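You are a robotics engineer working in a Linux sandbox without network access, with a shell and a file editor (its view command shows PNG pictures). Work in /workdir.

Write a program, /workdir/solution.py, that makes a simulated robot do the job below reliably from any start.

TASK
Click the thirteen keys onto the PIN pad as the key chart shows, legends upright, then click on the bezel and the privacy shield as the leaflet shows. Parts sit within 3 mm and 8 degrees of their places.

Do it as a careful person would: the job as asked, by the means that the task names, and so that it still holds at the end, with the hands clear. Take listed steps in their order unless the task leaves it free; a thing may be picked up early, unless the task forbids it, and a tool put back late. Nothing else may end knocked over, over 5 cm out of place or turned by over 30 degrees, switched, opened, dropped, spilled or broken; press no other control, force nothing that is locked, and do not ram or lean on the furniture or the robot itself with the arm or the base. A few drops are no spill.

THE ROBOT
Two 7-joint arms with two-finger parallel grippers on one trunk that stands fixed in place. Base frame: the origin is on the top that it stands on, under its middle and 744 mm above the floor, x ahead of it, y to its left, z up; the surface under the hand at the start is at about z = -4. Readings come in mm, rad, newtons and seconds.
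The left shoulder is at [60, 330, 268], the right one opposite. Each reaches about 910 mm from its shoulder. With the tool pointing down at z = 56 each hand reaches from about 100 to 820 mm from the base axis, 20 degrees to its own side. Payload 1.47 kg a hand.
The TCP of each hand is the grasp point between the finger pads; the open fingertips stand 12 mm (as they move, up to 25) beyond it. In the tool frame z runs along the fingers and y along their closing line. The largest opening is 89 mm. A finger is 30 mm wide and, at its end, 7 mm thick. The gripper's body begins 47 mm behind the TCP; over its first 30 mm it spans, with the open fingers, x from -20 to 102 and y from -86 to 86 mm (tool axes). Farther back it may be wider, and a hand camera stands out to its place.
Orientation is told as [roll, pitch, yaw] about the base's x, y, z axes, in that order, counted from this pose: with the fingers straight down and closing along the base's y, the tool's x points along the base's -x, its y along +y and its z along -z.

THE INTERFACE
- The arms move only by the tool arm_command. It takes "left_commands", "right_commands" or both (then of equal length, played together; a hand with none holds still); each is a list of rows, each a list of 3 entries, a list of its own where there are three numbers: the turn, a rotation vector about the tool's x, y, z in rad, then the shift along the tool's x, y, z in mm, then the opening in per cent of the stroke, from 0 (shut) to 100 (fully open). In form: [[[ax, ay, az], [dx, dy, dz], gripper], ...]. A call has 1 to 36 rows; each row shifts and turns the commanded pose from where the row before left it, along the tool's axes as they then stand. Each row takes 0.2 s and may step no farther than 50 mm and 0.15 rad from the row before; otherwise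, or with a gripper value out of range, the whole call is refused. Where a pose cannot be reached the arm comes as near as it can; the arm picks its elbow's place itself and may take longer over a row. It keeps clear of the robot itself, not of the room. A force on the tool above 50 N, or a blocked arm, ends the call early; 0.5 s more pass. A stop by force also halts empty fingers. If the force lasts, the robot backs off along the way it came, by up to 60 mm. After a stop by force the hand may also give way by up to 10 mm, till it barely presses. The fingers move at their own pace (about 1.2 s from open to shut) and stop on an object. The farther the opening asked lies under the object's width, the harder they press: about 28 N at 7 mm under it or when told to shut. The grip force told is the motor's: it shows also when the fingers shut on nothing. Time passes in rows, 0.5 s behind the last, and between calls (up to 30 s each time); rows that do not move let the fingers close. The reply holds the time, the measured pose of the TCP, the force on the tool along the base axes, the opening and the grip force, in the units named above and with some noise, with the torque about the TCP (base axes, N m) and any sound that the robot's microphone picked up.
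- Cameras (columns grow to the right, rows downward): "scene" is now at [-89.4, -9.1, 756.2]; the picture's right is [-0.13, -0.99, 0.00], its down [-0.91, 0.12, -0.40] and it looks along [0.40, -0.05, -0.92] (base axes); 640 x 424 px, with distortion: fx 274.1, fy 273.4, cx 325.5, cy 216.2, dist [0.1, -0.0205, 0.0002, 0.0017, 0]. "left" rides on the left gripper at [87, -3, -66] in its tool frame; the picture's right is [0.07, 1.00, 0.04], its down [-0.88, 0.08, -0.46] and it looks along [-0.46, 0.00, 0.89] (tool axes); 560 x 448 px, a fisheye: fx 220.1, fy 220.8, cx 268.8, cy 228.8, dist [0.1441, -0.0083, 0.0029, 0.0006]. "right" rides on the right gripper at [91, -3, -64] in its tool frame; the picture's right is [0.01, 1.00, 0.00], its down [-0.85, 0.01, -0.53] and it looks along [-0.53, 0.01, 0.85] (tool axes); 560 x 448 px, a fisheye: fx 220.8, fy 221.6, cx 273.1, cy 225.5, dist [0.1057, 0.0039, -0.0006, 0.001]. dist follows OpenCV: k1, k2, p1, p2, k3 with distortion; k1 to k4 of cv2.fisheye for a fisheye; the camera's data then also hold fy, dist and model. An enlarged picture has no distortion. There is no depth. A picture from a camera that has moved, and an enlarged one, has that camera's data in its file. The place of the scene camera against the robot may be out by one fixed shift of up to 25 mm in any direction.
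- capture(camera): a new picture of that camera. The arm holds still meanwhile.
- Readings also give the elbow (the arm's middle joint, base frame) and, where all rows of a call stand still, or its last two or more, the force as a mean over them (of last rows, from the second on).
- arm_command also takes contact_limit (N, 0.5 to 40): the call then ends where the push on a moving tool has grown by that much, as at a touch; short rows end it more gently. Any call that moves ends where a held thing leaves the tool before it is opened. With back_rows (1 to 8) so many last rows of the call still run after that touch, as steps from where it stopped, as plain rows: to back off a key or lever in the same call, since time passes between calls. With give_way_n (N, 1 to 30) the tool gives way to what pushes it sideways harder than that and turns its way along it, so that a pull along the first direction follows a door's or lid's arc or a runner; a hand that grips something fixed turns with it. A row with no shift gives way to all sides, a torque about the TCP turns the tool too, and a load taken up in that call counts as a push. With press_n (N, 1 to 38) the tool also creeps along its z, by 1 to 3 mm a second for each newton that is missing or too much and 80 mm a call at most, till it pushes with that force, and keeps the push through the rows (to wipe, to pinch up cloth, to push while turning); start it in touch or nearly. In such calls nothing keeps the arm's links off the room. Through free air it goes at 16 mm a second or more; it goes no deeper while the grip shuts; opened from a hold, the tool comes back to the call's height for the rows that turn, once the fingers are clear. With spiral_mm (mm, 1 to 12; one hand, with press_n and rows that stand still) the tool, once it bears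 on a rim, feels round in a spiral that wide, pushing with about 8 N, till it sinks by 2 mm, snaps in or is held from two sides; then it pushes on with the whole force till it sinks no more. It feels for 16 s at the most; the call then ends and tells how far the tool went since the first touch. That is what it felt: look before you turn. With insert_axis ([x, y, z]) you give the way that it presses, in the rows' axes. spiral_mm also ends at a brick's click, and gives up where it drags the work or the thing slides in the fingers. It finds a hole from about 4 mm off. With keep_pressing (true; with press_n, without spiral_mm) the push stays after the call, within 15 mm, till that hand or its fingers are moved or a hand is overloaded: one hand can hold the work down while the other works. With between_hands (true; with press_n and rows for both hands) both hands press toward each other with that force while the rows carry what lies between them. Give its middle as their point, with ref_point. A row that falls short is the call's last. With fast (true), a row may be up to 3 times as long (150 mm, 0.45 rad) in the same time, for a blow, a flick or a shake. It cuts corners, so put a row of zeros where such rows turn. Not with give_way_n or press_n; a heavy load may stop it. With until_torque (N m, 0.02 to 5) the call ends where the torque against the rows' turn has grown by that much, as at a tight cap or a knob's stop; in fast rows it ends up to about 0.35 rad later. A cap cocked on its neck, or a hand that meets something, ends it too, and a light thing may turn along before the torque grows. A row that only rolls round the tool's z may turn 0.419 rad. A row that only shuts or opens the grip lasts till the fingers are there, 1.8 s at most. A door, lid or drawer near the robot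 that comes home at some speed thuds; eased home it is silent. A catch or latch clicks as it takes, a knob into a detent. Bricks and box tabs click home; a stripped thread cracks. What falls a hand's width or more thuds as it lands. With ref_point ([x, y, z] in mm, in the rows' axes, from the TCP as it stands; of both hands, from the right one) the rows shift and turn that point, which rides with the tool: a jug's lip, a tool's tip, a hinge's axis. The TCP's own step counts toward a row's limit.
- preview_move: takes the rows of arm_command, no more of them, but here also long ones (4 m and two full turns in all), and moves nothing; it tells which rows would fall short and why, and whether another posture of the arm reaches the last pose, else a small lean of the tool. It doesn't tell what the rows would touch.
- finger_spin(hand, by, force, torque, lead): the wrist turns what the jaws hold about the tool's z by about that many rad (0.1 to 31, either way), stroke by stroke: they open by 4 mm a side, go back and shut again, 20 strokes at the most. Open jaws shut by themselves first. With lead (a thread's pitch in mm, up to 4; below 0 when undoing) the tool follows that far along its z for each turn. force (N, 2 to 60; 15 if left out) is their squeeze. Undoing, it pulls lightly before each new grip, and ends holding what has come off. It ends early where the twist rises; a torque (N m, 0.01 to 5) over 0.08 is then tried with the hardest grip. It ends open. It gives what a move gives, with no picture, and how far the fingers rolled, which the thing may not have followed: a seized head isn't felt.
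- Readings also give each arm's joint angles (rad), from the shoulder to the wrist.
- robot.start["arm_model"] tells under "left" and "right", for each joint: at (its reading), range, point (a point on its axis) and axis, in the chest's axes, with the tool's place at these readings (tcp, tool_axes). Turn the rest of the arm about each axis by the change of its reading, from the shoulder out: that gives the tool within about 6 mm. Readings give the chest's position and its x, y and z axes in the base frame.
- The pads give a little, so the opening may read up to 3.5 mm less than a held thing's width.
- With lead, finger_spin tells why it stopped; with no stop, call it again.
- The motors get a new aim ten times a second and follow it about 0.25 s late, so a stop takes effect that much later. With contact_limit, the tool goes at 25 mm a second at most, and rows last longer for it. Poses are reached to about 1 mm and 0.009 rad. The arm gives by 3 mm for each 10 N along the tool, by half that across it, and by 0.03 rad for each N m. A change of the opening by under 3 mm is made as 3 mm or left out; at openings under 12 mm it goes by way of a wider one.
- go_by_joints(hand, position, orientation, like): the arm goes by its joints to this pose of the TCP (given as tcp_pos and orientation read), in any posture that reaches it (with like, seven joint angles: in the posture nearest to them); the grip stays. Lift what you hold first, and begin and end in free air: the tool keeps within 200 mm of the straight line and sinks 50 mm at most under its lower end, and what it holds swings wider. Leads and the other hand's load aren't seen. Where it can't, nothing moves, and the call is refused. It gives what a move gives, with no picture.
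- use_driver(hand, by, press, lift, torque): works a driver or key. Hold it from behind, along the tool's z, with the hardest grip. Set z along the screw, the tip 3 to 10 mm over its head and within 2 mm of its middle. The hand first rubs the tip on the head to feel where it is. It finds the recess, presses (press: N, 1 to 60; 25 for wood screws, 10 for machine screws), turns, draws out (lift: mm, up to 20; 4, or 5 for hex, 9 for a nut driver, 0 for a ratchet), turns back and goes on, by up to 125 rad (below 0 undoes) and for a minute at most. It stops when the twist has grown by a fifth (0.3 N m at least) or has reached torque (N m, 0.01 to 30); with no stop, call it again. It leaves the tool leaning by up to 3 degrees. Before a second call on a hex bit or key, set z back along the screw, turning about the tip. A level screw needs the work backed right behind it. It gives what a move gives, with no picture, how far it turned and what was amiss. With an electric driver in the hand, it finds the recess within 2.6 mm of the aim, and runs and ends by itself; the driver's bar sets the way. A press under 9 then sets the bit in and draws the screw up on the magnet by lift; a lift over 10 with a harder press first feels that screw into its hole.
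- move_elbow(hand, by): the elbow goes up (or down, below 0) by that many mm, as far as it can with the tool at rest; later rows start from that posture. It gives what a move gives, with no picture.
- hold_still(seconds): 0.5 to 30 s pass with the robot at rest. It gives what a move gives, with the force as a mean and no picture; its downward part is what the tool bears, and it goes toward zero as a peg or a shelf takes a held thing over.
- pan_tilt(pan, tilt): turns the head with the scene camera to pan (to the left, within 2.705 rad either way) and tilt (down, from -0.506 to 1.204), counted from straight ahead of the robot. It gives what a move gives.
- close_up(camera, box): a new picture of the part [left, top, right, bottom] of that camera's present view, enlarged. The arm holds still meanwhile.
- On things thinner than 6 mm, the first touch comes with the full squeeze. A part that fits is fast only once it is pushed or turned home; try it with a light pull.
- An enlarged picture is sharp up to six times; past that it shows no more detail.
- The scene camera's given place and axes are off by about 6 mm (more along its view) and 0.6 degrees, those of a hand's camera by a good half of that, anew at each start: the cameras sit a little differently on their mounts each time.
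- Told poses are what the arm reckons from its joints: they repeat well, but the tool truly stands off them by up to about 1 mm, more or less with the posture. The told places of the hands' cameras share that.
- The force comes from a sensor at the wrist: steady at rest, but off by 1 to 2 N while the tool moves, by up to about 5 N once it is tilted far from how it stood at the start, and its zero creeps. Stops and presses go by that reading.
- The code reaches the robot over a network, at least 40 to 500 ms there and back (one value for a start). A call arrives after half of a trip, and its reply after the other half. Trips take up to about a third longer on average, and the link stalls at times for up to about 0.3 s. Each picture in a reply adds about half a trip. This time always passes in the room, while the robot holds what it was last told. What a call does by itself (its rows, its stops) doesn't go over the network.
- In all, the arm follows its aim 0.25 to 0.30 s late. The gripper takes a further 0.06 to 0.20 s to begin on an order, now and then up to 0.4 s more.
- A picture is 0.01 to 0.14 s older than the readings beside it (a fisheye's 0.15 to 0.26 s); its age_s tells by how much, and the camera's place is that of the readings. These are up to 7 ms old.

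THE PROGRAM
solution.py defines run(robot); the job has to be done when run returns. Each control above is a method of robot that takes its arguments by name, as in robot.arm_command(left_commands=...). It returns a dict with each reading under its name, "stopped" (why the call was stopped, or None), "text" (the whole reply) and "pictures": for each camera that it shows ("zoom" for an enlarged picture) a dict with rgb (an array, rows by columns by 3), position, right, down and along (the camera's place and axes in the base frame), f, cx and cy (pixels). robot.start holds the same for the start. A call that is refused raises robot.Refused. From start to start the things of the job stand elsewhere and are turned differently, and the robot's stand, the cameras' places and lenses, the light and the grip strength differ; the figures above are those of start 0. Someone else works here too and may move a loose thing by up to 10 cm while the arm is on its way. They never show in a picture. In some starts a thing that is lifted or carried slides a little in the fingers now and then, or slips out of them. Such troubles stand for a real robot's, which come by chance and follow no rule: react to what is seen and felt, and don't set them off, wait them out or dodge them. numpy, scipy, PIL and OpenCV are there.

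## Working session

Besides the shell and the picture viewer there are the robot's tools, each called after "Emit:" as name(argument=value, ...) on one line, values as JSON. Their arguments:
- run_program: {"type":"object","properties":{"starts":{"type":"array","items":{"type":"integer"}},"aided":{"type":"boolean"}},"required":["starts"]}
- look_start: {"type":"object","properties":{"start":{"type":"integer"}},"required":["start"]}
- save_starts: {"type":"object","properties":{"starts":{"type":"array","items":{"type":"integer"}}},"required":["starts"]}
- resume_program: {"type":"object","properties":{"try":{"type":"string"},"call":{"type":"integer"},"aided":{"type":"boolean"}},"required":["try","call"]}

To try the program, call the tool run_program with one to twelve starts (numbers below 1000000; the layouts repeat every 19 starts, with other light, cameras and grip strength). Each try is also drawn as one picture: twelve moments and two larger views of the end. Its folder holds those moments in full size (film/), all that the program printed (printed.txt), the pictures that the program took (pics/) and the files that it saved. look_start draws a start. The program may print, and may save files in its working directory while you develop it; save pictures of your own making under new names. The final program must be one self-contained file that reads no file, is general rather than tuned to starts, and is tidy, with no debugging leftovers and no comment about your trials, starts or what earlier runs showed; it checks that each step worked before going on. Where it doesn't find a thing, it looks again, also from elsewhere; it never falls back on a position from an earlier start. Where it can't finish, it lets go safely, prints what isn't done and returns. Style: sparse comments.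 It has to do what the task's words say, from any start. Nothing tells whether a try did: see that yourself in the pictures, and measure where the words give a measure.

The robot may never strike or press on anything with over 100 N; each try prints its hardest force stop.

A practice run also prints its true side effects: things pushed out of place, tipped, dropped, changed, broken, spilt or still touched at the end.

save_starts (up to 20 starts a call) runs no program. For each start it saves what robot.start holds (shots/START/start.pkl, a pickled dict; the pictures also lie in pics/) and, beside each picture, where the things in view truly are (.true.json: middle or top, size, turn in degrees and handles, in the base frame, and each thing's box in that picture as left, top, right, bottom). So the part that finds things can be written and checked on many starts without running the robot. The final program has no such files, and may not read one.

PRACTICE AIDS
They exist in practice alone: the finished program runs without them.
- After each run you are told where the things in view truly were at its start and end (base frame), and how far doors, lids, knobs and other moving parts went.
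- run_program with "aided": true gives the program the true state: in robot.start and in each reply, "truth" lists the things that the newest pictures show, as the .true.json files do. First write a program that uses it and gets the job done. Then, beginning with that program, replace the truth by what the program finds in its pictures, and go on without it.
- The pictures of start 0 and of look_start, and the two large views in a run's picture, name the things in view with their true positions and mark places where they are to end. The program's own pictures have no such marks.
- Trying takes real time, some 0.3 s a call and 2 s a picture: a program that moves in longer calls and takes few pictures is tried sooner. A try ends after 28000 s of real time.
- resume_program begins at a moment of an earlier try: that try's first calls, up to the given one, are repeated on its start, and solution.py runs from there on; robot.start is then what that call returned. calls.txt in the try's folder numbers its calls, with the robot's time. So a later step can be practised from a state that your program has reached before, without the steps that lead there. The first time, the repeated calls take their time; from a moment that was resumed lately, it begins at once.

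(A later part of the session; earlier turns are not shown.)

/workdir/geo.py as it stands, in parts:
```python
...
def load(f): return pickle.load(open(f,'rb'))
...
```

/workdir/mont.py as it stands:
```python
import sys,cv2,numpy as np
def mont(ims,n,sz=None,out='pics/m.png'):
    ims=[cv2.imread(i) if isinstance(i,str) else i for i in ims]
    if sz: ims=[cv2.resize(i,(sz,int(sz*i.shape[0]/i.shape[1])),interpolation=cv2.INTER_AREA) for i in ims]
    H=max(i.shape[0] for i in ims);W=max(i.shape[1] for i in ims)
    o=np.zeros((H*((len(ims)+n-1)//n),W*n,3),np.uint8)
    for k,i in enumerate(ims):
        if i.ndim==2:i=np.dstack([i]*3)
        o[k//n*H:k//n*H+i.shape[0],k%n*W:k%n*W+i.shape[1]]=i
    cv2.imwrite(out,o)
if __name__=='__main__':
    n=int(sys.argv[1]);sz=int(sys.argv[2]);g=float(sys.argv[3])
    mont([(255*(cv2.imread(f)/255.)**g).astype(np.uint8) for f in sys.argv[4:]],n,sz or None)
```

View /workdir/pics/m.png

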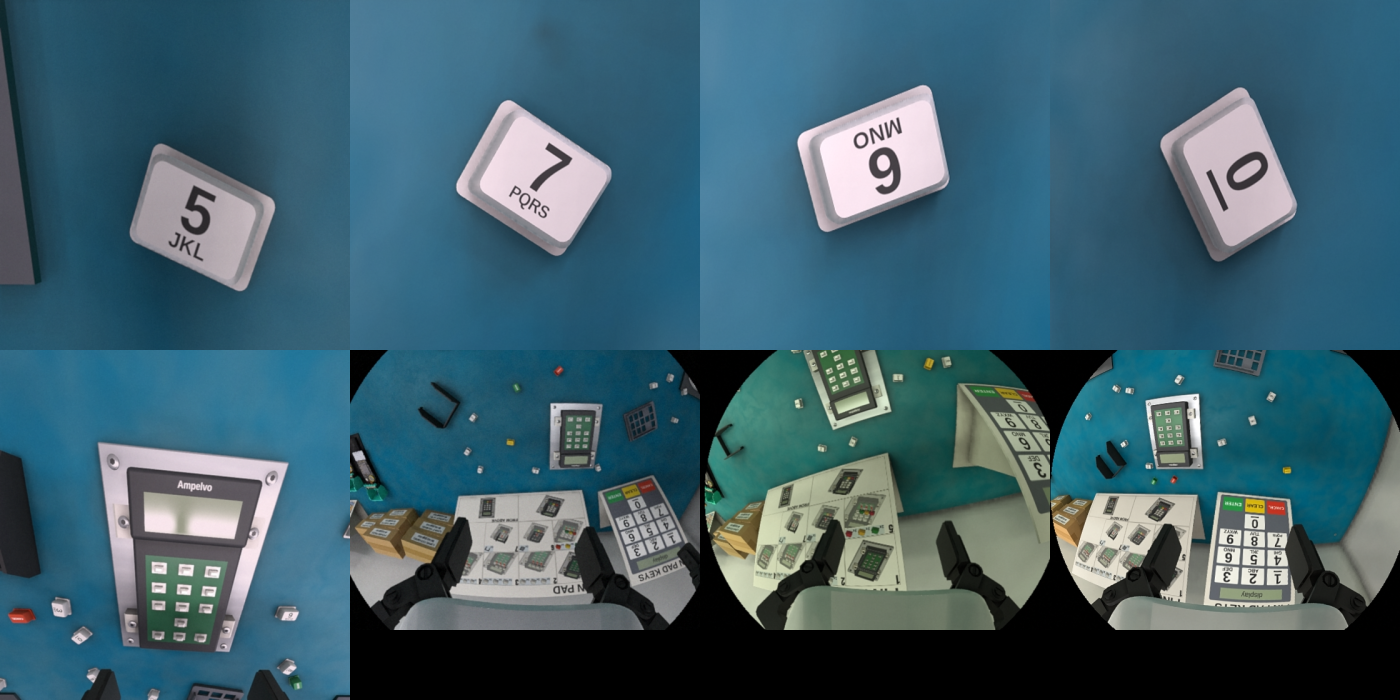

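```bash
cd /workdir && ls && cat lib0.py && cat geo.py && cat kin.py
```

```text
cal0r.npy
fitpad.py
geo.py
kin.py
lib0.py
mont.py
orth.py
pf2.py
pfit.py
pics
runs
shots
show.py
solution.py
st.py
start0
t2.py
tri1.py
import numpy as np, cv2, pickle
from scipy.spatial.transform import Rotation as Rot
R0=np.diag([-1.,1.,-1.])
def rot(rpy): return Rot.from_euler('xyz',rpy).as_matrix()@R0
def project(p,X):
    X=np.asarray(X,float); d=X-p['position']
    x,y,z=d@p['right'],d@p['down'],d@p['along']
    k=p.get('dist'); m=p.get('model')
    if m=='fisheye':
        r=np.hypot(x,y)+1e-9; t=np.arctan2(r,z); t2=t*t
        s=t*(1+t2*(k[0]+t2*(k[1]+t2*(k[2]+t2*k[3]))))/r
        a,b=x*s,y*s
    else:
        a,b=x/z,y/z
        if k is not None and m=='radial':
            r2=a*a+b*b; s=1+r2*(k[0]+r2*(k[1]+r2*k[4]))
            a,b=a*s+2*k[2]*a*b+k[3]*(r2+2*a*a), b*s+k[2]*(r2+2*b*b)+2*k[3]*a*b
    return np.stack([p['f']*a+p['cx'],p.get('fy',p['f'])*b+p['cy']],-1)
class B:
    def __init__(s,robot):
        s.r=robot; s.last=robot.start; s.grip={'left':100,'right':100}; s.saved={}
    def pose(s,h): return np.array(s.last[h+'_tcp_pos']),rot(s.last[h+'_orientation'])
    def rows(s,h,pos,R,g=None,step=45,astep=.14):
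        p0,Ra=s.pose(h); pos=np.array(pos,float)
        if g is not None: s.grip[h]=g
        rv=Rot.from_matrix(Ra.T@R).as_rotvec()
        n=int(max(1,np.ceil(np.linalg.norm(pos-p0)/step),np.ceil(np.linalg.norm(rv)/astep)))
        out=[]
        for i in range(n):
            Ri=Ra@Rot.from_rotvec(rv*i/n).as_matrix()
            out.append([(rv/n).tolist(),(Ri.T@(pos-p0)/n).tolist(),s.grip[h]])
        return out
    def go(s,h,pos,R,g=None,step=45,**kw):
        rows=s.rows(h,pos,R,g,step)
        for i in range(0,len(rows),36):
            s.last=s.r.arm_command(**{h+'_commands':rows[i:i+36]},**kw)
            if s.last['stopped']: print('STOP',s.last['stopped']);break
        print(h,'to',np.round(pos,1),'at',s.last[h+'_tcp_pos'],s.last[h+'_orientation'],'F',s.last[h+'_force'],'gap',s.last[h+'_finger_gap'],s.last[h+'_finger_force'],'q',s.last[h+'_joint angles'],'t',s.last['t'],list(s.last['pictures']))
        return s.last
    def cap(s,c,name=None):
        p=s.r.capture(camera=c)['pictures'][c]
        if name: s.save(name,p)
        return p
    def zoom(s,c,box,name=None):
        r=s.r.close_up(camera=c,box=[int(round(v)) for v in box]); p=r['pictures']['zoom']
        if name: s.save(name,p)
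        return p
    def zoom_at(s,c,p,X,half,name=None):
        u,v=project(p,X); u=np.clip(u,half,560-half); v=np.clip(v,half,448-half); return s.zoom(c,[u-half,v-half,u+half,v+half],name)
    def save(s,name,p):
        pickle.dump(p,open(name+'.pkl','wb')); cv2.imwrite(name+'.png',p['rgb'][...,::-1])
    def cam(s,h):
        st=s.r.start; p=st['pictures'][h]; Rs=rot(st[h+'_orientation']); t,R=s.pose(h); M=R@Rs.T
        q=dict(p); q['position']=t+M@(p['position']-np.array(st[h+'_tcp_pos']))
        for k in('right','down','along'): q[k]=M@p[k]
        return q
    def shot(s,h,X,rad,name):
        p=s.cam(h); X=np.array(X,float)
        pts=X+rad*np.array([[np.cos(a),np.sin(a),0] for a in np.arange(12)*np.pi/6])
        uv=project(p,pts); lo,hi=uv.min(0),uv.max(0); c=(lo+hi)/2; half=min(max(hi-lo)/2,220)
        c=np.clip(c,half,[560-half,448-half])
        return s.zoom(h,[*(c-half),*(c+half)],name)
    def view(s,h,X,yaw,back,z,pitch=0,g=None):
        R=rot([0,pitch,yaw]); c=np.array([X[0]-back*np.cos(yaw),X[1]-back*np.sin(yaw),z])
        return s.go(h,c-R@np.array([89,-3,-65]),R,g)
from lib0 import *
np.set_printoptions(suppress=True,linewidth=200)
from scipy.optimize import least_squares
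from mont import mont
def load(f): return pickle.load(open(f,'rb'))
def corr(p,d):
    q=dict(p); A=np.stack([p['right'],p['down'],p['along']],1)
    q['position']=p['position']+A@d[:3]; A=A@Rot.from_rotvec(d[3:6]).as_matrix()
    q['right'],q['down'],q['along']=A.T; return q
def Rz(a): return np.array([[np.cos(a),-np.sin(a),0],[np.sin(a),np.cos(a),0],[0,0,1]])
def ortho(p,o,R,hw,hh,res):
    x=np.arange(-hw,hw+1e-6,res); y=np.arange(hh,-hh-1e-6,-res); X,Y=np.meshgrid(x,y)
    uv=project(p,np.array(o)+X[...,None]*R[:,0]+Y[...,None]*R[:,1]).astype(np.float32)
    return cv2.remap(p['rgb'],uv[...,0],uv[...,1],cv2.INTER_CUBIC)
def ray(p,uv):
    return p['along']+(uv[0]-p['cx'])/p['f']*p['right']+(uv[1]-p['cy'])/p['f']*p['down']
def tri(obs):
    A=np.zeros((3,3));b=np.zeros(3)
    for p,uv in obs:
        d=ray(p,uv);d/=np.linalg.norm(d);M=np.eye(3)-np.outer(d,d);A+=M;b+=M@p['position']
    X=np.linalg.solve(A,b); return X,[np.round(np.linalg.norm(project(p,X)-uv),1) for p,uv in obs]
def measure(p,X,Tn,rng):
    im=p['rgb'].astype(np.float32)
    uv=project(p,X); t=project(p,X+.1*Tn)-uv; t/=np.linalg.norm(t,axis=1,keepdims=True); n=np.stack([-t[:,1],t[:,0]],1)
    s=np.arange(-rng-1,rng+1.01,.5); prof=0
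    for k in(-1.5,0,1.5):
        g=(uv[:,None]+k*t[:,None]+s[None,:,None]*n[:,None]).astype(np.float32)
        prof=prof+cv2.remap(im,g[...,0],g[...,1],cv2.INTER_CUBIC)/3
    g=np.linalg.norm(prof[:,4:]-prof[:,:-4],axis=2); s=s[2:-2]
    i=np.clip(g.argmax(1),1,len(s)-2); r=np.arange(len(i)); a,b,c=g[r,i-1],g[r,i],g[r,i+1]
    off=s[i]+.5*np.clip(.5*(a-c)/np.minimum(a-2*b+c,-1e-6),-1,1)
    ok=(b>8)&(b>=a)&(b>=c)&(uv>rng+2).all(1)&(uv<558-rng).all(1)
    return uv+off[:,None]*n,n,ok
def draw(p,X,col=(255,0,255),sc=2,g=.7):
    im=cv2.resize((255*(p['rgb'][...,::-1]/255.)**g).astype(np.uint8),None,fx=sc,fy=sc,interpolation=cv2.INTER_CUBIC)
    for u,v in (project(p,X)+.5)*sc-.5: cv2.circle(im,(int(round(u)),int(round(v))),1,col,-1)
    return im
from geo import *
import re
def fk(m,q):
    R=np.eye(3);t=np.zeros(3);P=[];A=[]
    for p,a,d in zip(np.array(m['point']),np.array(m['axis']),np.array(q)-m['at']):
        P.append(R@p+t);A.append(R@a);M=Rot.from_rotvec(a*d).as_matrix();t=t+R@(p-M@p);R=R@M
    o=np.array([0,0,268.]);return np.array(P)+o,np.array(A),R@m['tcp']+t+o,R@np.array(m['tool_axes']).T
def follow(m,q,pos,dyaw,n=30):
    q=np.array(q,float);_,_,p0,Ra=fk(m,q)
    for i in range(1,n+1):
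        for k in range(3):
            P,A,p,R=fk(m,q);e=np.r_[(p0+(pos-p0)*i/n-p),Rot.from_matrix(Rz(dyaw*i/n)@Ra@R.T).as_rotvec()]
            q+=np.linalg.pinv(np.vstack([np.cross(A,p-P).T,A.T]))@e
    return q
if __name__=='__main__':
    s=load('shots/0/start.pkl');prev=None
    for k,l in enumerate(open('runs/005_start0/printed.txt')):
        v=[eval(a) for a in re.findall(r'\[[-0-9., ]+\]',l)];h='left' if k<12 else 'right'
        if prev and not l.startswith('joints') and np.linalg.norm(np.subtract(v[0],prev[0]))>50:
            dy=(v[1][2]-prev[1][2]+np.pi)%(2*np.pi)-np.pi
            print(h,v[0],round(dy,2),v[3],follow(s['arm_model'][h],prev[3],np.array(v[0]),dy).round(2))
        prev=v
    p=s['pictures']['scene']
    for uv in[(192,350),(184,420)]:
        r=ray(p,np.array(uv));print('wall foot',p['position']+r*(-744-p['position'][2])/r[2])
    ims=[]
    for i in(0,4,6,8,5,1):
        s=load(f'shots/{i}/start.pkl');p=s['pictures']['scene'];im=p['rgb'][...,::-1].copy()
        for h in('left','right'):
            P,A,t,R=fk(s['arm_model'][h],s[h+'_joint angles']);sg=1 if h=='left' else -1
            for a,b,c in[(P[k],P[k+1],(0,0,255)) for k in range(6)]+[(P[6],t,(0,0,255))]+[(P[k],P[k]+sg*100*A[k],(255,0,0)) for k in(1,3,5)]:
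                cv2.line(im,*[tuple(project(p,x).astype(int).tolist()) for x in(a,b)],c,1)
        ims.append(im)
    mont(ims,3)
```

```bash
cd /workdir && cat fitpad.py && cat pfit.py && cat orth.py && cat mont.py && sed -n '/^def run/,$p' solution.py
```

```text
from geo import *
d='runs/003_start0/'
P=[load(d+f'pad{i}.pkl') for i in range(8)]
# PCB corners: front-right, front-left, back-left, back-right
o={1:[(126,166),(461,186),(393,477),(145,466)],3:[(98,464),(97,189),(463,214),(430,485)],7:[(540,301),(430,463),(129,419),(153,227)]}
C=[]
for k in range(4):
    X,e=tri([(P[i],o[i][k]) for i in o]);print(X.round(1),e);C.append(X)
C=np.array(C); c=C.mean(0); yaw=np.arctan2(*(C[0]-C[1]+C[3]-C[2])[[1,0]]); print(c,np.degrees(yaw),np.linalg.norm(C[0]-C[1]),np.linalg.norm(C[1]-C[2]))
G=[(i,j) for j in(2,1,0,-2) for i in(-1,0,1)]+[(0,-1)]
def rect(cx,cy,z,hw,hh,n):
    X=[];T=[];N=[]
    for s in np.linspace(-.8,.8,n):
        X+=[(cx+s*hw,cy-hh,z),(cx+s*hw,cy+hh,z),(cx-hw,cy+s*hh,z),(cx+hw,cy+s*hh,z)];T+=[(1,0,0),(1,0,0),(0,1,0),(0,1,0)];N+=[(0,-1,0),(0,1,0),(-1,0,0),(1,0,0)]
    return np.array(X),np.array(T,float),np.array(N,float)
def model(g):
    L=[rect(0,g[7],0,g[0],g[1],14)]+[rect(i*g[2],j*g[3]+(g[8] if j==-2 else 0),g[6],g[4],g[5],4) for i,j in G]
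    return [np.vstack(a) for a in zip(*L)]
x=np.r_[np.zeros(6),c,yaw,32,42,21,16.5,6,4.5,.5,0,0,np.zeros(48)]
def world(x,i):
    X,T,N=model(x[10:19]); R=Rz(x[9]); p=corr(corr(P[i],x[:6]),x[19+6*i:25+6*i])
    v=R.T@(p['position']-x[6:9])-X; front=(v*N).sum(1)>0
    X=X.copy(); X[front,2]=0
    vis=((v*N).sum(1)/v[:,2]>-.35)|(np.arange(len(X))<56)
    return p,X@R.T+x[6:9],T@R.T,vis
for it,rng in enumerate([12,8,5,3,3,3]):
    M=[]
    for i in range(8):
        p,X,T,vis=world(x,i); m,n,ok=measure(p,X,T,rng); M.append((m,n,ok&vis))
    def res(x):
        r=[]
        for i in (o if it<2 else range(8)):
            p,X,T,_=world(x,i); m,n,ok=M[i]
            if it==0:
                g=x[10:];Y=np.array([[g[0],-g[1],0],[-g[0],-g[1],0],[-g[0],g[1],0],[g[0],g[1],0]])@Rz(x[9]).T+x[6:9]
                r.append((project(p,Y)-o[i]).ravel())
            else: r.append(((project(p,X)-m)*n).sum(1)[ok])
        r=np.concatenate(r); r=r/(1+(r/(rng/4))**2)**.25
        return np.r_[r,x[19:]*np.tile([1/.3]*3+[1/.002]*3,8),x[:3]/5,x[3:6]/.01,(x[12:19]-[21,16.5,6,4.5,.5,0,0])/3]
    s=least_squares(res,x,x_scale='jac');x=s.x
    print(it,len(s.fun),np.median(abs(s.fun)).round(3),x[:3].round(2),np.degrees(x[3:6]).round(2),x[6:9].round(2),np.degrees(x[9]).round(2),x[10:19].round(2))
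print((x[19:].reshape(8,6)*[1,1,1,57,57,57]).round(2))
np.save('cal0r.npy',x)
mont([draw(*world(x,i)[:2],sc=1.5) for i in(1,3)],2)
from geo import *
from scipy.spatial import ConvexHull
import sys
d='runs/003_start0/'
cal=np.load('cal0r.npy')[:6]
def box(x0,x1,y0,y1,z0,z1): return [(x,y,z) for x in(x0,x1) for y in(y0,y1) for z in(z0,z1)]
def rect(cx,cy,z,hw,hh,r):
    return [((cx-hw+r,cy+s*hh,z),(cx+hw-r,cy+s*hh,z)) for s in(-1,1)]+[((cx+s*hw,cy-hh+r,z),(cx+s*hw,cy+hh-r,z)) for s in(-1,1)]
G=[(i,j) for j in(2,1,0,-2) for i in(-1,0,1)]+[(0,-1)]
def key(g):
    E=rect(0,0,g['h'],g['tw'],g['th'],2)+rect(0,0,0,g['fw'],g['fh'],2)+rect(0,0,g['ft'],g['fw'],g['fh'],2)
    return E,[box(-8.5,8.5,-6,6,0,g['h']-1)+box(-g['tw'],g['tw'],-g['th'],g['th'],0,g['h']),box(-g['fw'],g['fw'],-g['fh'],g['fh'],0,g['ft'])]
def bezel(g):
    t=g['t'];E=rect(0,g['cy'],t,g['w'],g['h'],5)+rect(0,g['cy'],g['z0'],g['w'],g['h'],5)
    for i,j in G: E+=rect(22*i,17*j,t,g['ww'],g['wh'],2)
    S=[box(-g['w'],g['w'],g['cy']-g['h'],g['cy']+g['h'],0,t)]
    H,c,ch=g['H'],g['c'],g['ch']
    for s in(-1,1):
        pr=[(g['ri'],t),(g['ri'],H-ch),(g['ri']+c,H),(g['ro']-c,H),(g['ro'],H-ch),(g['ro'],t)]
        E+=[((s*a,-30,z),(s*a,42,z)) for a,z in pr]; S.append([(s*a,y,z) for a,z in pr for y in(g['rf'],g['bo'])])
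        E.append(((s*g['ri'],g['rf'],t),(s*g['ro'],g['rf'],t)))
    pr=[(g['bi'],t),(g['bi'],H-ch),(g['bi']+c,H),(g['bo']-c,H),(g['bo'],H-ch),(g['bo'],t)]
    E+=[((-33,a,z),(33,a,z)) for a,z in pr]; S.append([(x,a,z) for a,z in pr for x in(-37,37)])
    return E,S
def shield(g):
    E=[];S=[]
    pr=[(g['yf'],0),(g['yf'],g['zf']),(g['yk'],g['H']),(g['yb'],g['H']),(44.5,g['zb']),(44.5,0)]
    for s in(-1,1):
        for a in(g['wi'],g['wo']): E+=[((s*a,*pr[k]),(s*a,*pr[k-1])) for k in range(6)]
        S.append([(s*a,*q) for a in(g['wi'],g['wo']) for q in pr])
        S.append(box(s*g['si'],s*g['wi'],g['yf'],g['sy'],0,g['sz']))
        E+=[((s*g['si'],y,0),(s*g['si'],y,g['sz'])) for y in(g['yf'],g['sy'])]
        E+=[((s*g['si'],y,z),(s*g['wi'],y,z)) for y in(g['yf'],g['sy']) for z in(0,g['sz'])]
    E+=[((-37,y,z),(37,y,z)) for y in(g['bi'],44.5) for z in(0,g['bz'])]
    S.append(box(-39,39,g['bi'],44.5,0,g['bz']))
    return E,S
def hidden(X,c,S):
    v=c-X;v/=np.linalg.norm(v,axis=1,keepdims=True);h=np.zeros(len(X),bool)
    for s in S:
        e=ConvexHull(s).equations;a=X@e[:,:3].T+e[:,3]+.1;b=v@e[:,:3].T;b[abs(b)<1e-9]=1e-9;t=-a/b
        h|=np.where(b<0,t,0).max(1).clip(0)<np.where(b>0,t,1e9).min(1)
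    return h
def fit(fn,g0,P,poses,he,sig,rngs,step,free=.3):
    names=list(g0);E=np.array(fn(g0)[0],float);cnt=np.maximum(2,np.linalg.norm(E[:,0]-E[:,1],axis=1)/step).astype(int)
    idx=np.repeat(np.arange(len(E)),cnt);fr=np.concatenate([(np.arange(n)+1)/(n+1) for n in cnt])[:,None]
    n=len(names);x0=np.r_[[g0[k] for k in names],he,np.zeros(4+6*len(P))];x=x0.copy()
    def W(x,i,E=None):
        if E is None:E=np.array(fn(dict(zip(names,x)))[0],float)
        T=E[idx,1]-E[idx,0];X=E[idx,0]+fr*T;T=T/np.linalg.norm(T,axis=1,keepdims=True)
        q=poses[i]+x[n+6:n+10];R=Rz(q[3]);p=corr(corr(P[i],x[n:n+6]),x[n+10+6*i:n+16+6*i])
        return p,X@R.T+q[:3],T@R.T,X,R.T@(p['position']-q[:3])
    w=np.r_[[1/1.]*n,[1/sig]*3,[1/(sig*.003)]*3,1/2,1/2,1/2,1/.02,np.tile([1/free]*3+[1/.003]*3,len(P))]
    for rng in rngs:
        M=[];V=[];S=fn(dict(zip(names,x)))[1]
        for i in range(len(P)):
            p,X,T,L,c=W(x,i);m,nn,ok=measure(p,X,T,rng);vis=~hidden(L,c,S);M.append((m,nn,ok&vis));V.append(vis)
        def res(x):
            r=[];E=np.array(fn(dict(zip(names,x)))[0],float)
            for i in range(len(P)):
                p,X,*_=W(x,i,E);m,nn,ok=M[i];r.append(((project(p,X)-m)*nn).sum(1)[ok])
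            r=np.concatenate(r);r=r/(1+(r/(rng/4))**2)**.35
            return np.r_[r,(x-x0)*w*np.r_[[30 if rng>5 else 1]*n,np.ones(len(x)-n)]]
        s=least_squares(res,x,x_scale='jac',max_nfev=8);x=s.x
    print(np.median(abs(s.fun)).round(3),{k:round(float(v),2) for k,v in zip(names,x)},x[n:n+10].round(3))
    return [draw(W(x,i)[0],W(x,i)[1][V[i]],sc=1.5,g=.55) for i in range(len(P))]
if __name__=='__main__':
  w=sys.argv[1]
  if w=='key':
    L=[(d+'key_two.pkl',368,-236,117),(d+'key_nine.pkl',296,-123,-91),(d+'key_four.pkl',382,-155,-3),(d+'key_eight.pkl',210,-154,157),('runs/002_start0/key9.pkl',296,-123,-91),('runs/002_start0/key4.pkl',382,-155,-3),(d+'key_enter.pkl',177,-179,-154)]
    ims=fit(key,dict(h=11,tw=7.8,th=5.3,fw=10,fh=7,ft=1.2),[load(l[0]) for l in L],[np.array([l[1],l[2],-4,np.radians(l[3])]) for l in L],cal,.3,[14,14,10,8,6,4,3,3],1,1.)
    mont([ims[i][150:700,150:800] for i in(0,4,5)],3,out='pics/k.png')
  if w=='bez':
    ims=fit(bezel,dict(t=6,z0=.5,cy=2,w=42,h=50,ww=8.9,wh=6.4,H=16,c=.8,ch=3,ri=35,ro=38,rf=-34.7,bi=44,bo=47),[load(d+f'bez{i}.pkl') for i in range(6)],[np.array([113.1,-55.6,-4.6,np.radians(77.2)])]*6,cal,.3,[6,6,4,3,2,2,1.5,1.5],3,.6)
    mont([ims[i] for i in(1,3)],2,out='pics/b.png')
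  if w=='sh':
    ims=fit(shield,dict(yf=-44.5,zf=15,yk=-14,H=36,yb=35,zb=16,wi=38.4,wo=41.5,si=35,sy=-41.5,sz=12,bi=41.5,bz=14),[load(d+f'sh{i}.pkl') for i in range(6)],[np.array([389,170,-6,np.radians(76)])]*6,np.zeros(6),4,[20,20,15,15,10,8,6,6,4,3,3,2,2],2,.4)
    mont([ims[i] for i in(1,3)],2,out='pics/s.png')
from geo import *
import json,sys
ims=[]
for i in map(int,sys.argv[1:]):
    s=load(f'shots/{i}/start.pkl'); z=json.load(open(f'shots/{i}/pics/000_scene.true.json'))['things'][0]['foot_top_z'][0]
    o={c:ortho(s['pictures'][c],[350,0,z],Rz(-np.pi/2),900,480,3) for c in('left','right')}
    im=np.hstack([o['left'][:,:300],o['right'][:,300:]])[...,::-1].copy()
    for y in(-600,-330,0,330,600): im[::4,int((900-y)/3)]=(0,0,255)
    for x in(60,500,700): im[int((830-x)/3),::4]=(0,0,255)
    cv2.putText(im,str(i),(5,20),0,.7,(0,255,255),2); ims.append(im)
    print(i,s['left_tcp_pos'],s['left_elbow'],s['left_joint angles'],s['right_tcp_pos'],s['right_elbow'],s['left_orientation'],s.get('head pan, tilt'))
    for c in('left','right'):
        p=s['pictures'][c];R=rot(s[c+'_orientation']);print('    ',(R.T@(p['position']-s[c+'_tcp_pos'])).round(),(R.T@p['along']).round(2),p['f'],p['model'],p['rgb'].shape,end='')
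    print()
mont(ims,3)
import sys,cv2,numpy as np
def mont(ims,n,sz=None,out='pics/m.png'):
    ims=[cv2.imread(i) if isinstance(i,str) else i for i in ims]
    if sz: ims=[cv2.resize(i,(sz,int(sz*i.shape[0]/i.shape[1])),interpolation=cv2.INTER_AREA) for i in ims]
    H=max(i.shape[0] for i in ims);W=max(i.shape[1] for i in ims)
    o=np.zeros((H*((len(ims)+n-1)//n),W*n,3),np.uint8)
    for k,i in enumerate(ims):
        if i.ndim==2:i=np.dstack([i]*3)
        o[k//n*H:k//n*H+i.shape[0],k%n*W:k%n*W+i.shape[1]]=i
    cv2.imwrite(out,o)
if __name__=='__main__':
    n=int(sys.argv[1]);sz=int(sys.argv[2]);g=float(sys.argv[3])
    mont([(255*(cv2.imread(f)/255.)**g).astype(np.uint8) for f in sys.argv[4:]],n,sz or None)
def run(robot):
    b=B(robot); d=np.radians; Z=[0,0,0]
    T={t['name'].split()[-2]:t for t in robot.start['truth']}
    C={}
    def show(h,tag):
        r=b.last; print(tag,r[h+'_tcp_pos'],r[h+'_orientation'],'F',r[h+'_force'],'g',r[h+'_finger_gap'],r[h+'_finger_force'],'q',np.round(r[h+'_joint angles'],2).tolist(),'el',r[h+'_elbow'],r['t'],(r['stopped'] or '')[:60],[l for l in r['text'].split('\n') if not l.startswith(('left','right','t:','chest','head','stopped','truth'))])
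    def go(h,pos,yaw,g,step=45,tag='go',extra=0,**kw):
        p0,y0=C[h]; pos=np.array(pos,float); n=int(max(1,np.ceil(np.linalg.norm(pos-p0)/step),np.ceil(abs(yaw-y0)/.145)))
        rows=[[[0,0,-(yaw-y0)/n],(rot([0,0,y0+(yaw-y0)*i/n]).T@(pos-p0)/n).tolist(),g] for i in range(n)]+[[Z,Z,g]]*extra
        for i in range(0,len(rows),36): b.last=robot.arm_command(**{h+'_commands':rows[i:i+36]},**kw)
        if b.last['stopped'] or 'press_n' in kw: pos[2]=b.last[h+'_tcp_pos'][2]
        C[h]=(pos,yaw); show(h,tag)
    def joints(h,pos,yaw):
        s=1 if h=='right' else -1; az=np.arctan2(pos[1]+s*330,pos[0]-60)
        b.last=robot.go_by_joints(hand=h,position=pos,orientation=[0,0,float(np.arctan2(np.sin(yaw),np.cos(yaw)))],like=[s*az,-.2,0,2.3,0,1,s*(az-yaw)-np.pi]); C[h]=(np.array(pos,float),yaw); show(h,'joints')
    h='left'
    joints(h,[400,200,240],d(90))
    for n in['six','seven','zero']:
        c=T[n]['centre']; go(h,[c[0]-0,c[1]+89,95],d(90),100); b.shot(h,c,22,'key_'+n)
    go(h,[290,330,95],d(90),30); go(h,[290,330,35],d(90),30); go(h,[290,330,95],d(180),30); go(h,[380,400,35],d(180),30); go(h,[380,400,95],d(180),30);go(h,[320,0,100],d(180),30);go(h,[290,330,95],d(90),30)
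    go(h,[420,330,450],d(90),30)
    h='right'
    joints(h,[400,-200,240],d(-90))
    c=T['five']['centre']; go(h,[c[0]+20,c[1]-89,95],d(-90),100); b.shot(h,c,22,'key_five')
    P=np.array([315.42,-3.18,26.2]); py=d(-94.42); ex=np.array([np.cos(py),np.sin(py),0]); ey=np.array([-np.sin(py),np.cos(py),0])
    for n,(i,j),pick,rel in[('two',(0,2),-243+0,0),('four',(-1,1),-93,-90),('nine',(1,0),-91,0),('eight',(0,0),-203,0)]:
        c=np.array(T[n]['centre']); g=26 if rel==0 else 32
        go(h,[c[0],c[1],100],d(pick),g); go(h,[c[0],c[1],48],d(pick),g); b.shot(h,c,22,n+'_hover')
        go(h,[c[0],c[1],28.3],d(pick),g,step=4,contact_limit=5)
        go(h,[c[0],c[1],28.3],d(pick),0,tag='close'); b.zoom(h,[235,220,325,310],n+'_held')
        go(h,[c[0],c[1],80],d(pick),0)
        q=P+22*i*ex+17*j*ey; y=py+d(rel)
        go(h,[q[0],q[1],80],y,0); go(h,[q[0],q[1],72],y,0); b.zoom(h,[205,170,355,320],n+'_over')
        go(h,[q[0],q[1],56],y,0,step=.7,contact_limit=6,tag='insert'); b.zoom(h,[235,220,325,310],n+'_in')
        z=C[h][0][2]
        go(h,[q[0],q[1],z],y,g,tag='open'); go(h,[q[0],q[1],75],y,g); b.shot(h,q+[0,0,8],22,n+'_loose')
        go(h,[q[0],q[1],75],y,0); go(h,[q[0],q[1],58],y,0,step=.7,contact_limit=3,tag='touch')
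        for f in(5,10,18,26,34): go(h,C[h][0],y,0,extra=4,press_n=f,tag=f'press{f}')
        go(h,[q[0],q[1],75],y,0); go(h,[q[0],q[1],58],y,0,step=.7,contact_limit=3,tag='touch')
        go(h,[q[0],q[1],100],y,g); b.shot(h,q+[0,0,8],30,n+'_done')
```

```bash
cd /workdir && python3 mont.py 3 0 0.8 shots/0/pics/000_scene.png shots/0/pics/000_left.png shots/0/pics/000_right.png shots/4/pics/000_scene.png shots/4/pics/000_left.png shots/4/pics/000_right.png && python3 -c "
import json
d=json.load(open('shots/0/pics/000_scene.true.json'));print({k:v for k,v in d.items() if k!='things'})
for t in d['things'][:3]:print(t)
print([t['name'] for t in d['things']])
"; ls runs/004_start0 runs/004_start0/pics | head -80
```

```text
{'time_s': 0.0}
{'name': 'number one key', 'centre': [470.0, 181.0, 2.0], 'size': [20.0, 14.0, 11.0], 'yaw': -147.0, 'tilt': 0, 'foot_top_z': [-4.0, 7.0], 'box': [247, 154, 253, 160]}
{'name': 'number two key', 'centre': [368.0, -236.0, 2.0], 'size': [20.0, 14.0, 11.0], 'yaw': 117.0, 'tilt': 0, 'foot_top_z': [-4.0, 7.0], 'box': [378, 166, 385, 174]}
{'name': 'number three key', 'centre': [300.0, 130.0, 2.0], 'size': [20.0, 14.0, 11.0], 'yaw': 169.0, 'tilt': 0, 'foot_top_z': [-4.0, 7.0], 'box': [266, 198, 271, 205]}
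['number one key', 'number two key', 'number three key', 'number four key', 'number five key', 'number six key', 'number seven key', 'number eight key', 'number nine key', 'number zero key', 'cancel key', 'clear key', 'enter key', 'key bezel', 'privacy shield', 'key chart']
runs/004_start0:
calls.txt
f0.pkl
f0.png
f100.pkl
f100.png
f19.pkl
f19.png
film
film.png
pics
printed.txt
solution.py

runs/004_start0/pics:
000_left.json
000_left.png
000_right.json
000_right.png
000_scene.json
000_scene.png
032_zoom.json
032_zoom.png
065_zoom.json
065_zoom.png
079_zoom.json
079_zoom.png
```

View /workdir/pics/m.png

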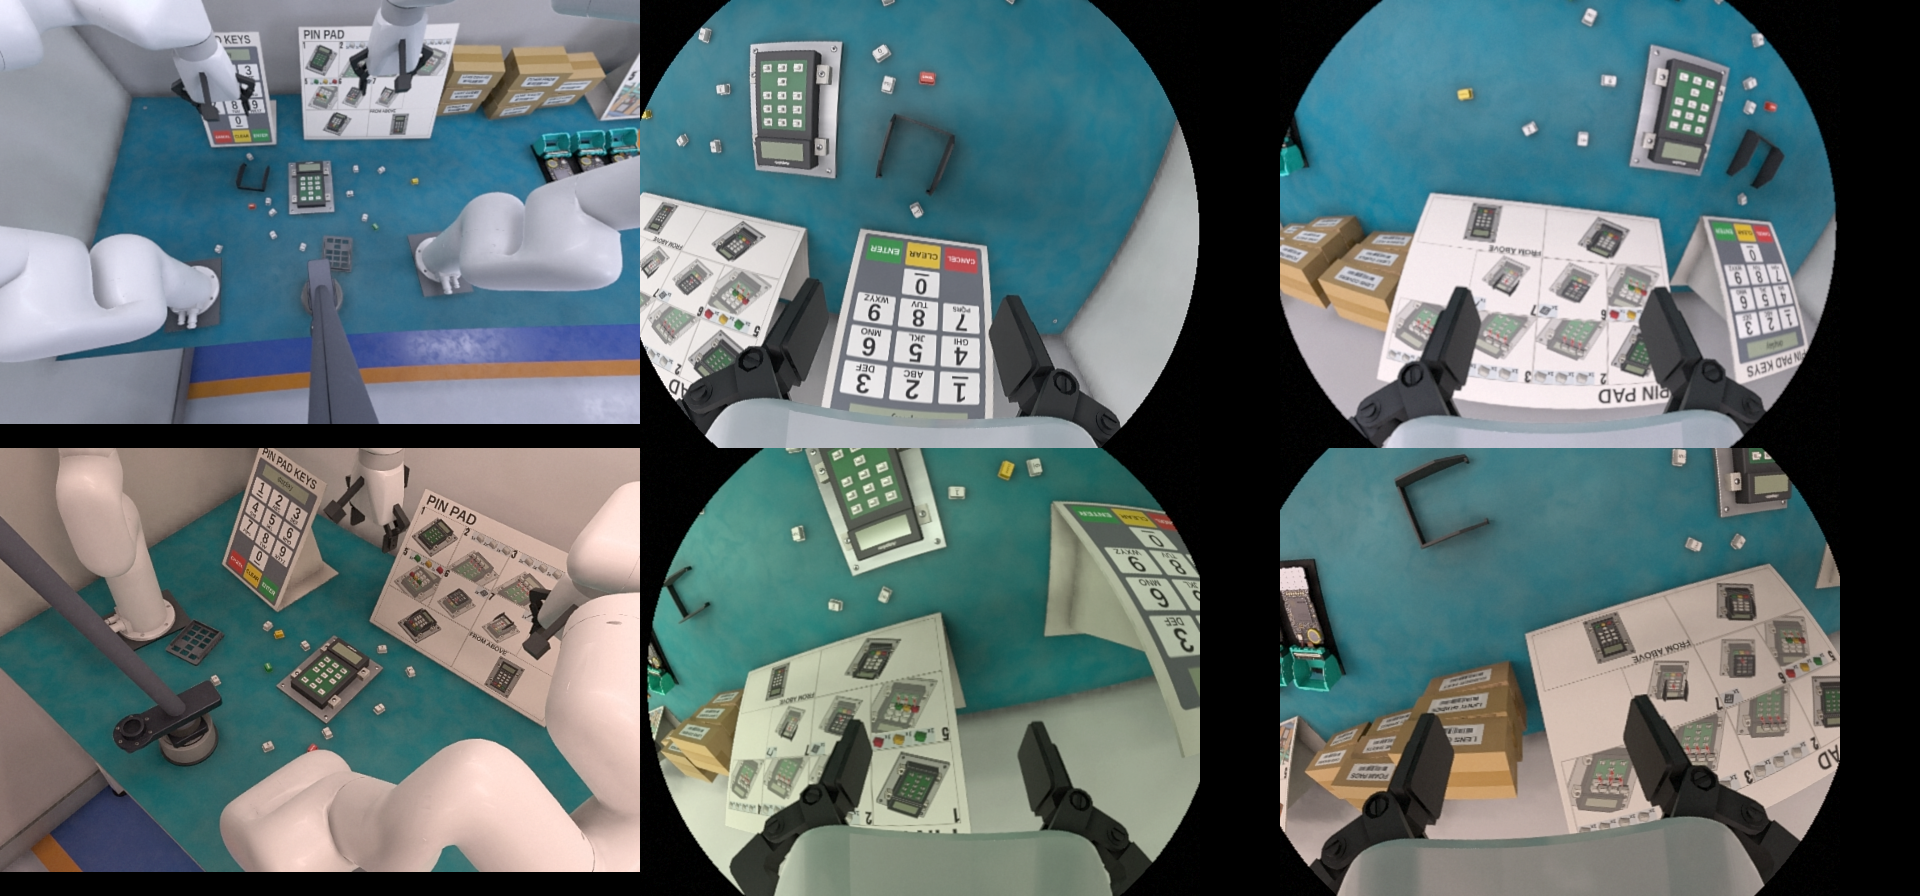

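```bash
cd /workdir && python3 mont.py 3 0 0.8 $(for i in 0 1 2 3 4 5 6 7 8; do echo shots/$i/pics/000_scene.png; done) && python3 -c "
from geo import *
for i in range(9):
    s=load(f'shots/{i}/start.pkl');p=s['pictures']['scene']
    print(i,p['position'].round(),p['along'].round(2),s['left_tcp_pos'],s['right_tcp_pos'],np.round(s['left_joint angles'],1),np.round(s['right_joint angles'],1))
print(s.keys()); print(s['arm_model']['right'])
"
```

```text
0 [-89.  -9. 756.] [ 0.4  -0.05 -0.92] [428.0, 177.1, 244.9] [418.5, -196.9, 282.3] [ 1.3 -0.4 -0.8  2.2 -0.3  1.2 -2.5] [ 1.1 -0.4 -0.7  2.2 -0.3  1.3 -2.5]
1 [  83. -836.  377.] [ 0.19  0.95 -0.25] [434.2, 328.6, 287.3] [389.1, -46.3, 300.6] [-0.9 -0.5  0.7  2.2  0.3  1.3  2.9] [ 0.6 -0.2  0.1  2.   0.   1.3 -2.4]
2 [  -6. -752.  510.] [ 0.49  0.74 -0.46] [361.2, 150.7, 337.8] [370.7, -126.4, 311.0] [ 1.1 -0.5 -0.4  2.1 -0.2  1.5 -2.4] [ 1.  -0.4 -0.3  2.2 -0.1  1.3 -2.4]
3 [ 144. -817.  491.] [ 0.26  0.86 -0.43] [405.4, 223.3, 309.0] [379.6, -97.0, 316.0] [ 1.2 -0.6 -0.7  2.2 -0.4  1.4 -2.5] [ 0.8 -0.3 -0.2  2.1 -0.1  1.3 -2.5]
4 [ -99. -577.  921.] [ 0.35  0.51 -0.78] [460.4, 52.5, 248.5] [510.7, -349.2, 251.6] [ 0.4  0.   0.2  1.9 -0.   1.2 -2.5] [ 1.6 -0.7 -1.3  2.  -0.7  1.4 -2.6]
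5 [-182. -887.  403.] [ 0.47  0.83 -0.3 ] [390.0, 41.5, 283.7] [457.0, -449.6, 250.5] [ 0.6 -0.1  0.1  2.   0.   1.2 -2.4] [-1.1 -0.3  0.7  2.2  0.2  1.2  2.7]
6 [-257.  519.  841.] [ 0.53 -0.42 -0.74] [441.5, 300.8, 245.9] [374.6, -115.9, 341.6] [ 1.4 -0.8 -1.1  2.2 -0.7  1.4 -2.5] [ 0.9 -0.3 -0.3  2.  -0.1  1.4 -2.5]
7 [  49. -836.  604.] [ 0.2   0.8  -0.56] [428.7, 174.6, 301.4] [361.0, -152.0, 331.9] [ 1.3 -0.4 -0.7  2.1 -0.3  1.3 -2.5] [ 1.1 -0.5 -0.4  2.2 -0.2  1.4 -2.4]
8 [ -489. -1997.   578.] [ 0.34  0.92 -0.21] [339.6, 196.3, 339.3] [375.1, -111.4, 319.9] [ 0.9 -0.6 -0.3  2.2 -0.2  1.5 -2.5] [ 0.9 -0.3 -0.3  2.1 -0.1  1.4 -2.4]
dict_keys(['stopped', 'text', 't', 'left_tcp_pos', 'left_orientation', 'left_force', 'left_wrist_torque', 'left_finger_gap', 'left_finger_force', 'left_joint angles', 'left_elbow', 'right_tcp_pos', 'right_orientation', 'right_force', 'right_wrist_torque', 'right_finger_gap', 'right_finger_force', 'right_joint angles', 'right_elbow', 'chest position', 'chest axes', 'pictures', 'arm_model'])
{'at': [0.93707, -0.33877, -0.27838, 2.10365, -0.0932, 1.36555, -2.44852], 'range': [[-3.05433, 3.05433], [-2.02458, 2.05949], [-3.05433, 3.05433], [-0.05236, 3.15905], [-3.05433, 3.05433], [-1.65806, 3.10669], [-3.05433, 3.05433]], 'point': [[60.0, -330.0, 0.0], [60.0, -330.0, 0.0], [2.3, -408.5, 276.4], [42.1, -378.7, 293.2], [316.9, -160.0, 298.9], [316.9, -160.0, 298.9], [375.4, -111.5, 201.9]], 'axis': [[0.0, 0.0, 1.0], [-0.8058, 0.5922, 0.0], [-0.1968, -0.2678, 0.9431], [-0.6212, 0.7783, 0.0914], [0.7533, 0.6252, -0.2039], [-0.6386, 0.7695, 0.0002], [-0.0002, 0.0001, -1.0]], 'slides': [False, False, False, False, False, False, False], 'tcp': [375.3, -111.5, 52.1], 'tool_axes': [[-1.0, 0.0003, 0.0002], [0.0003, 1.0, 0.0001], [-0.0002, 0.0001, -1.0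]]}
```

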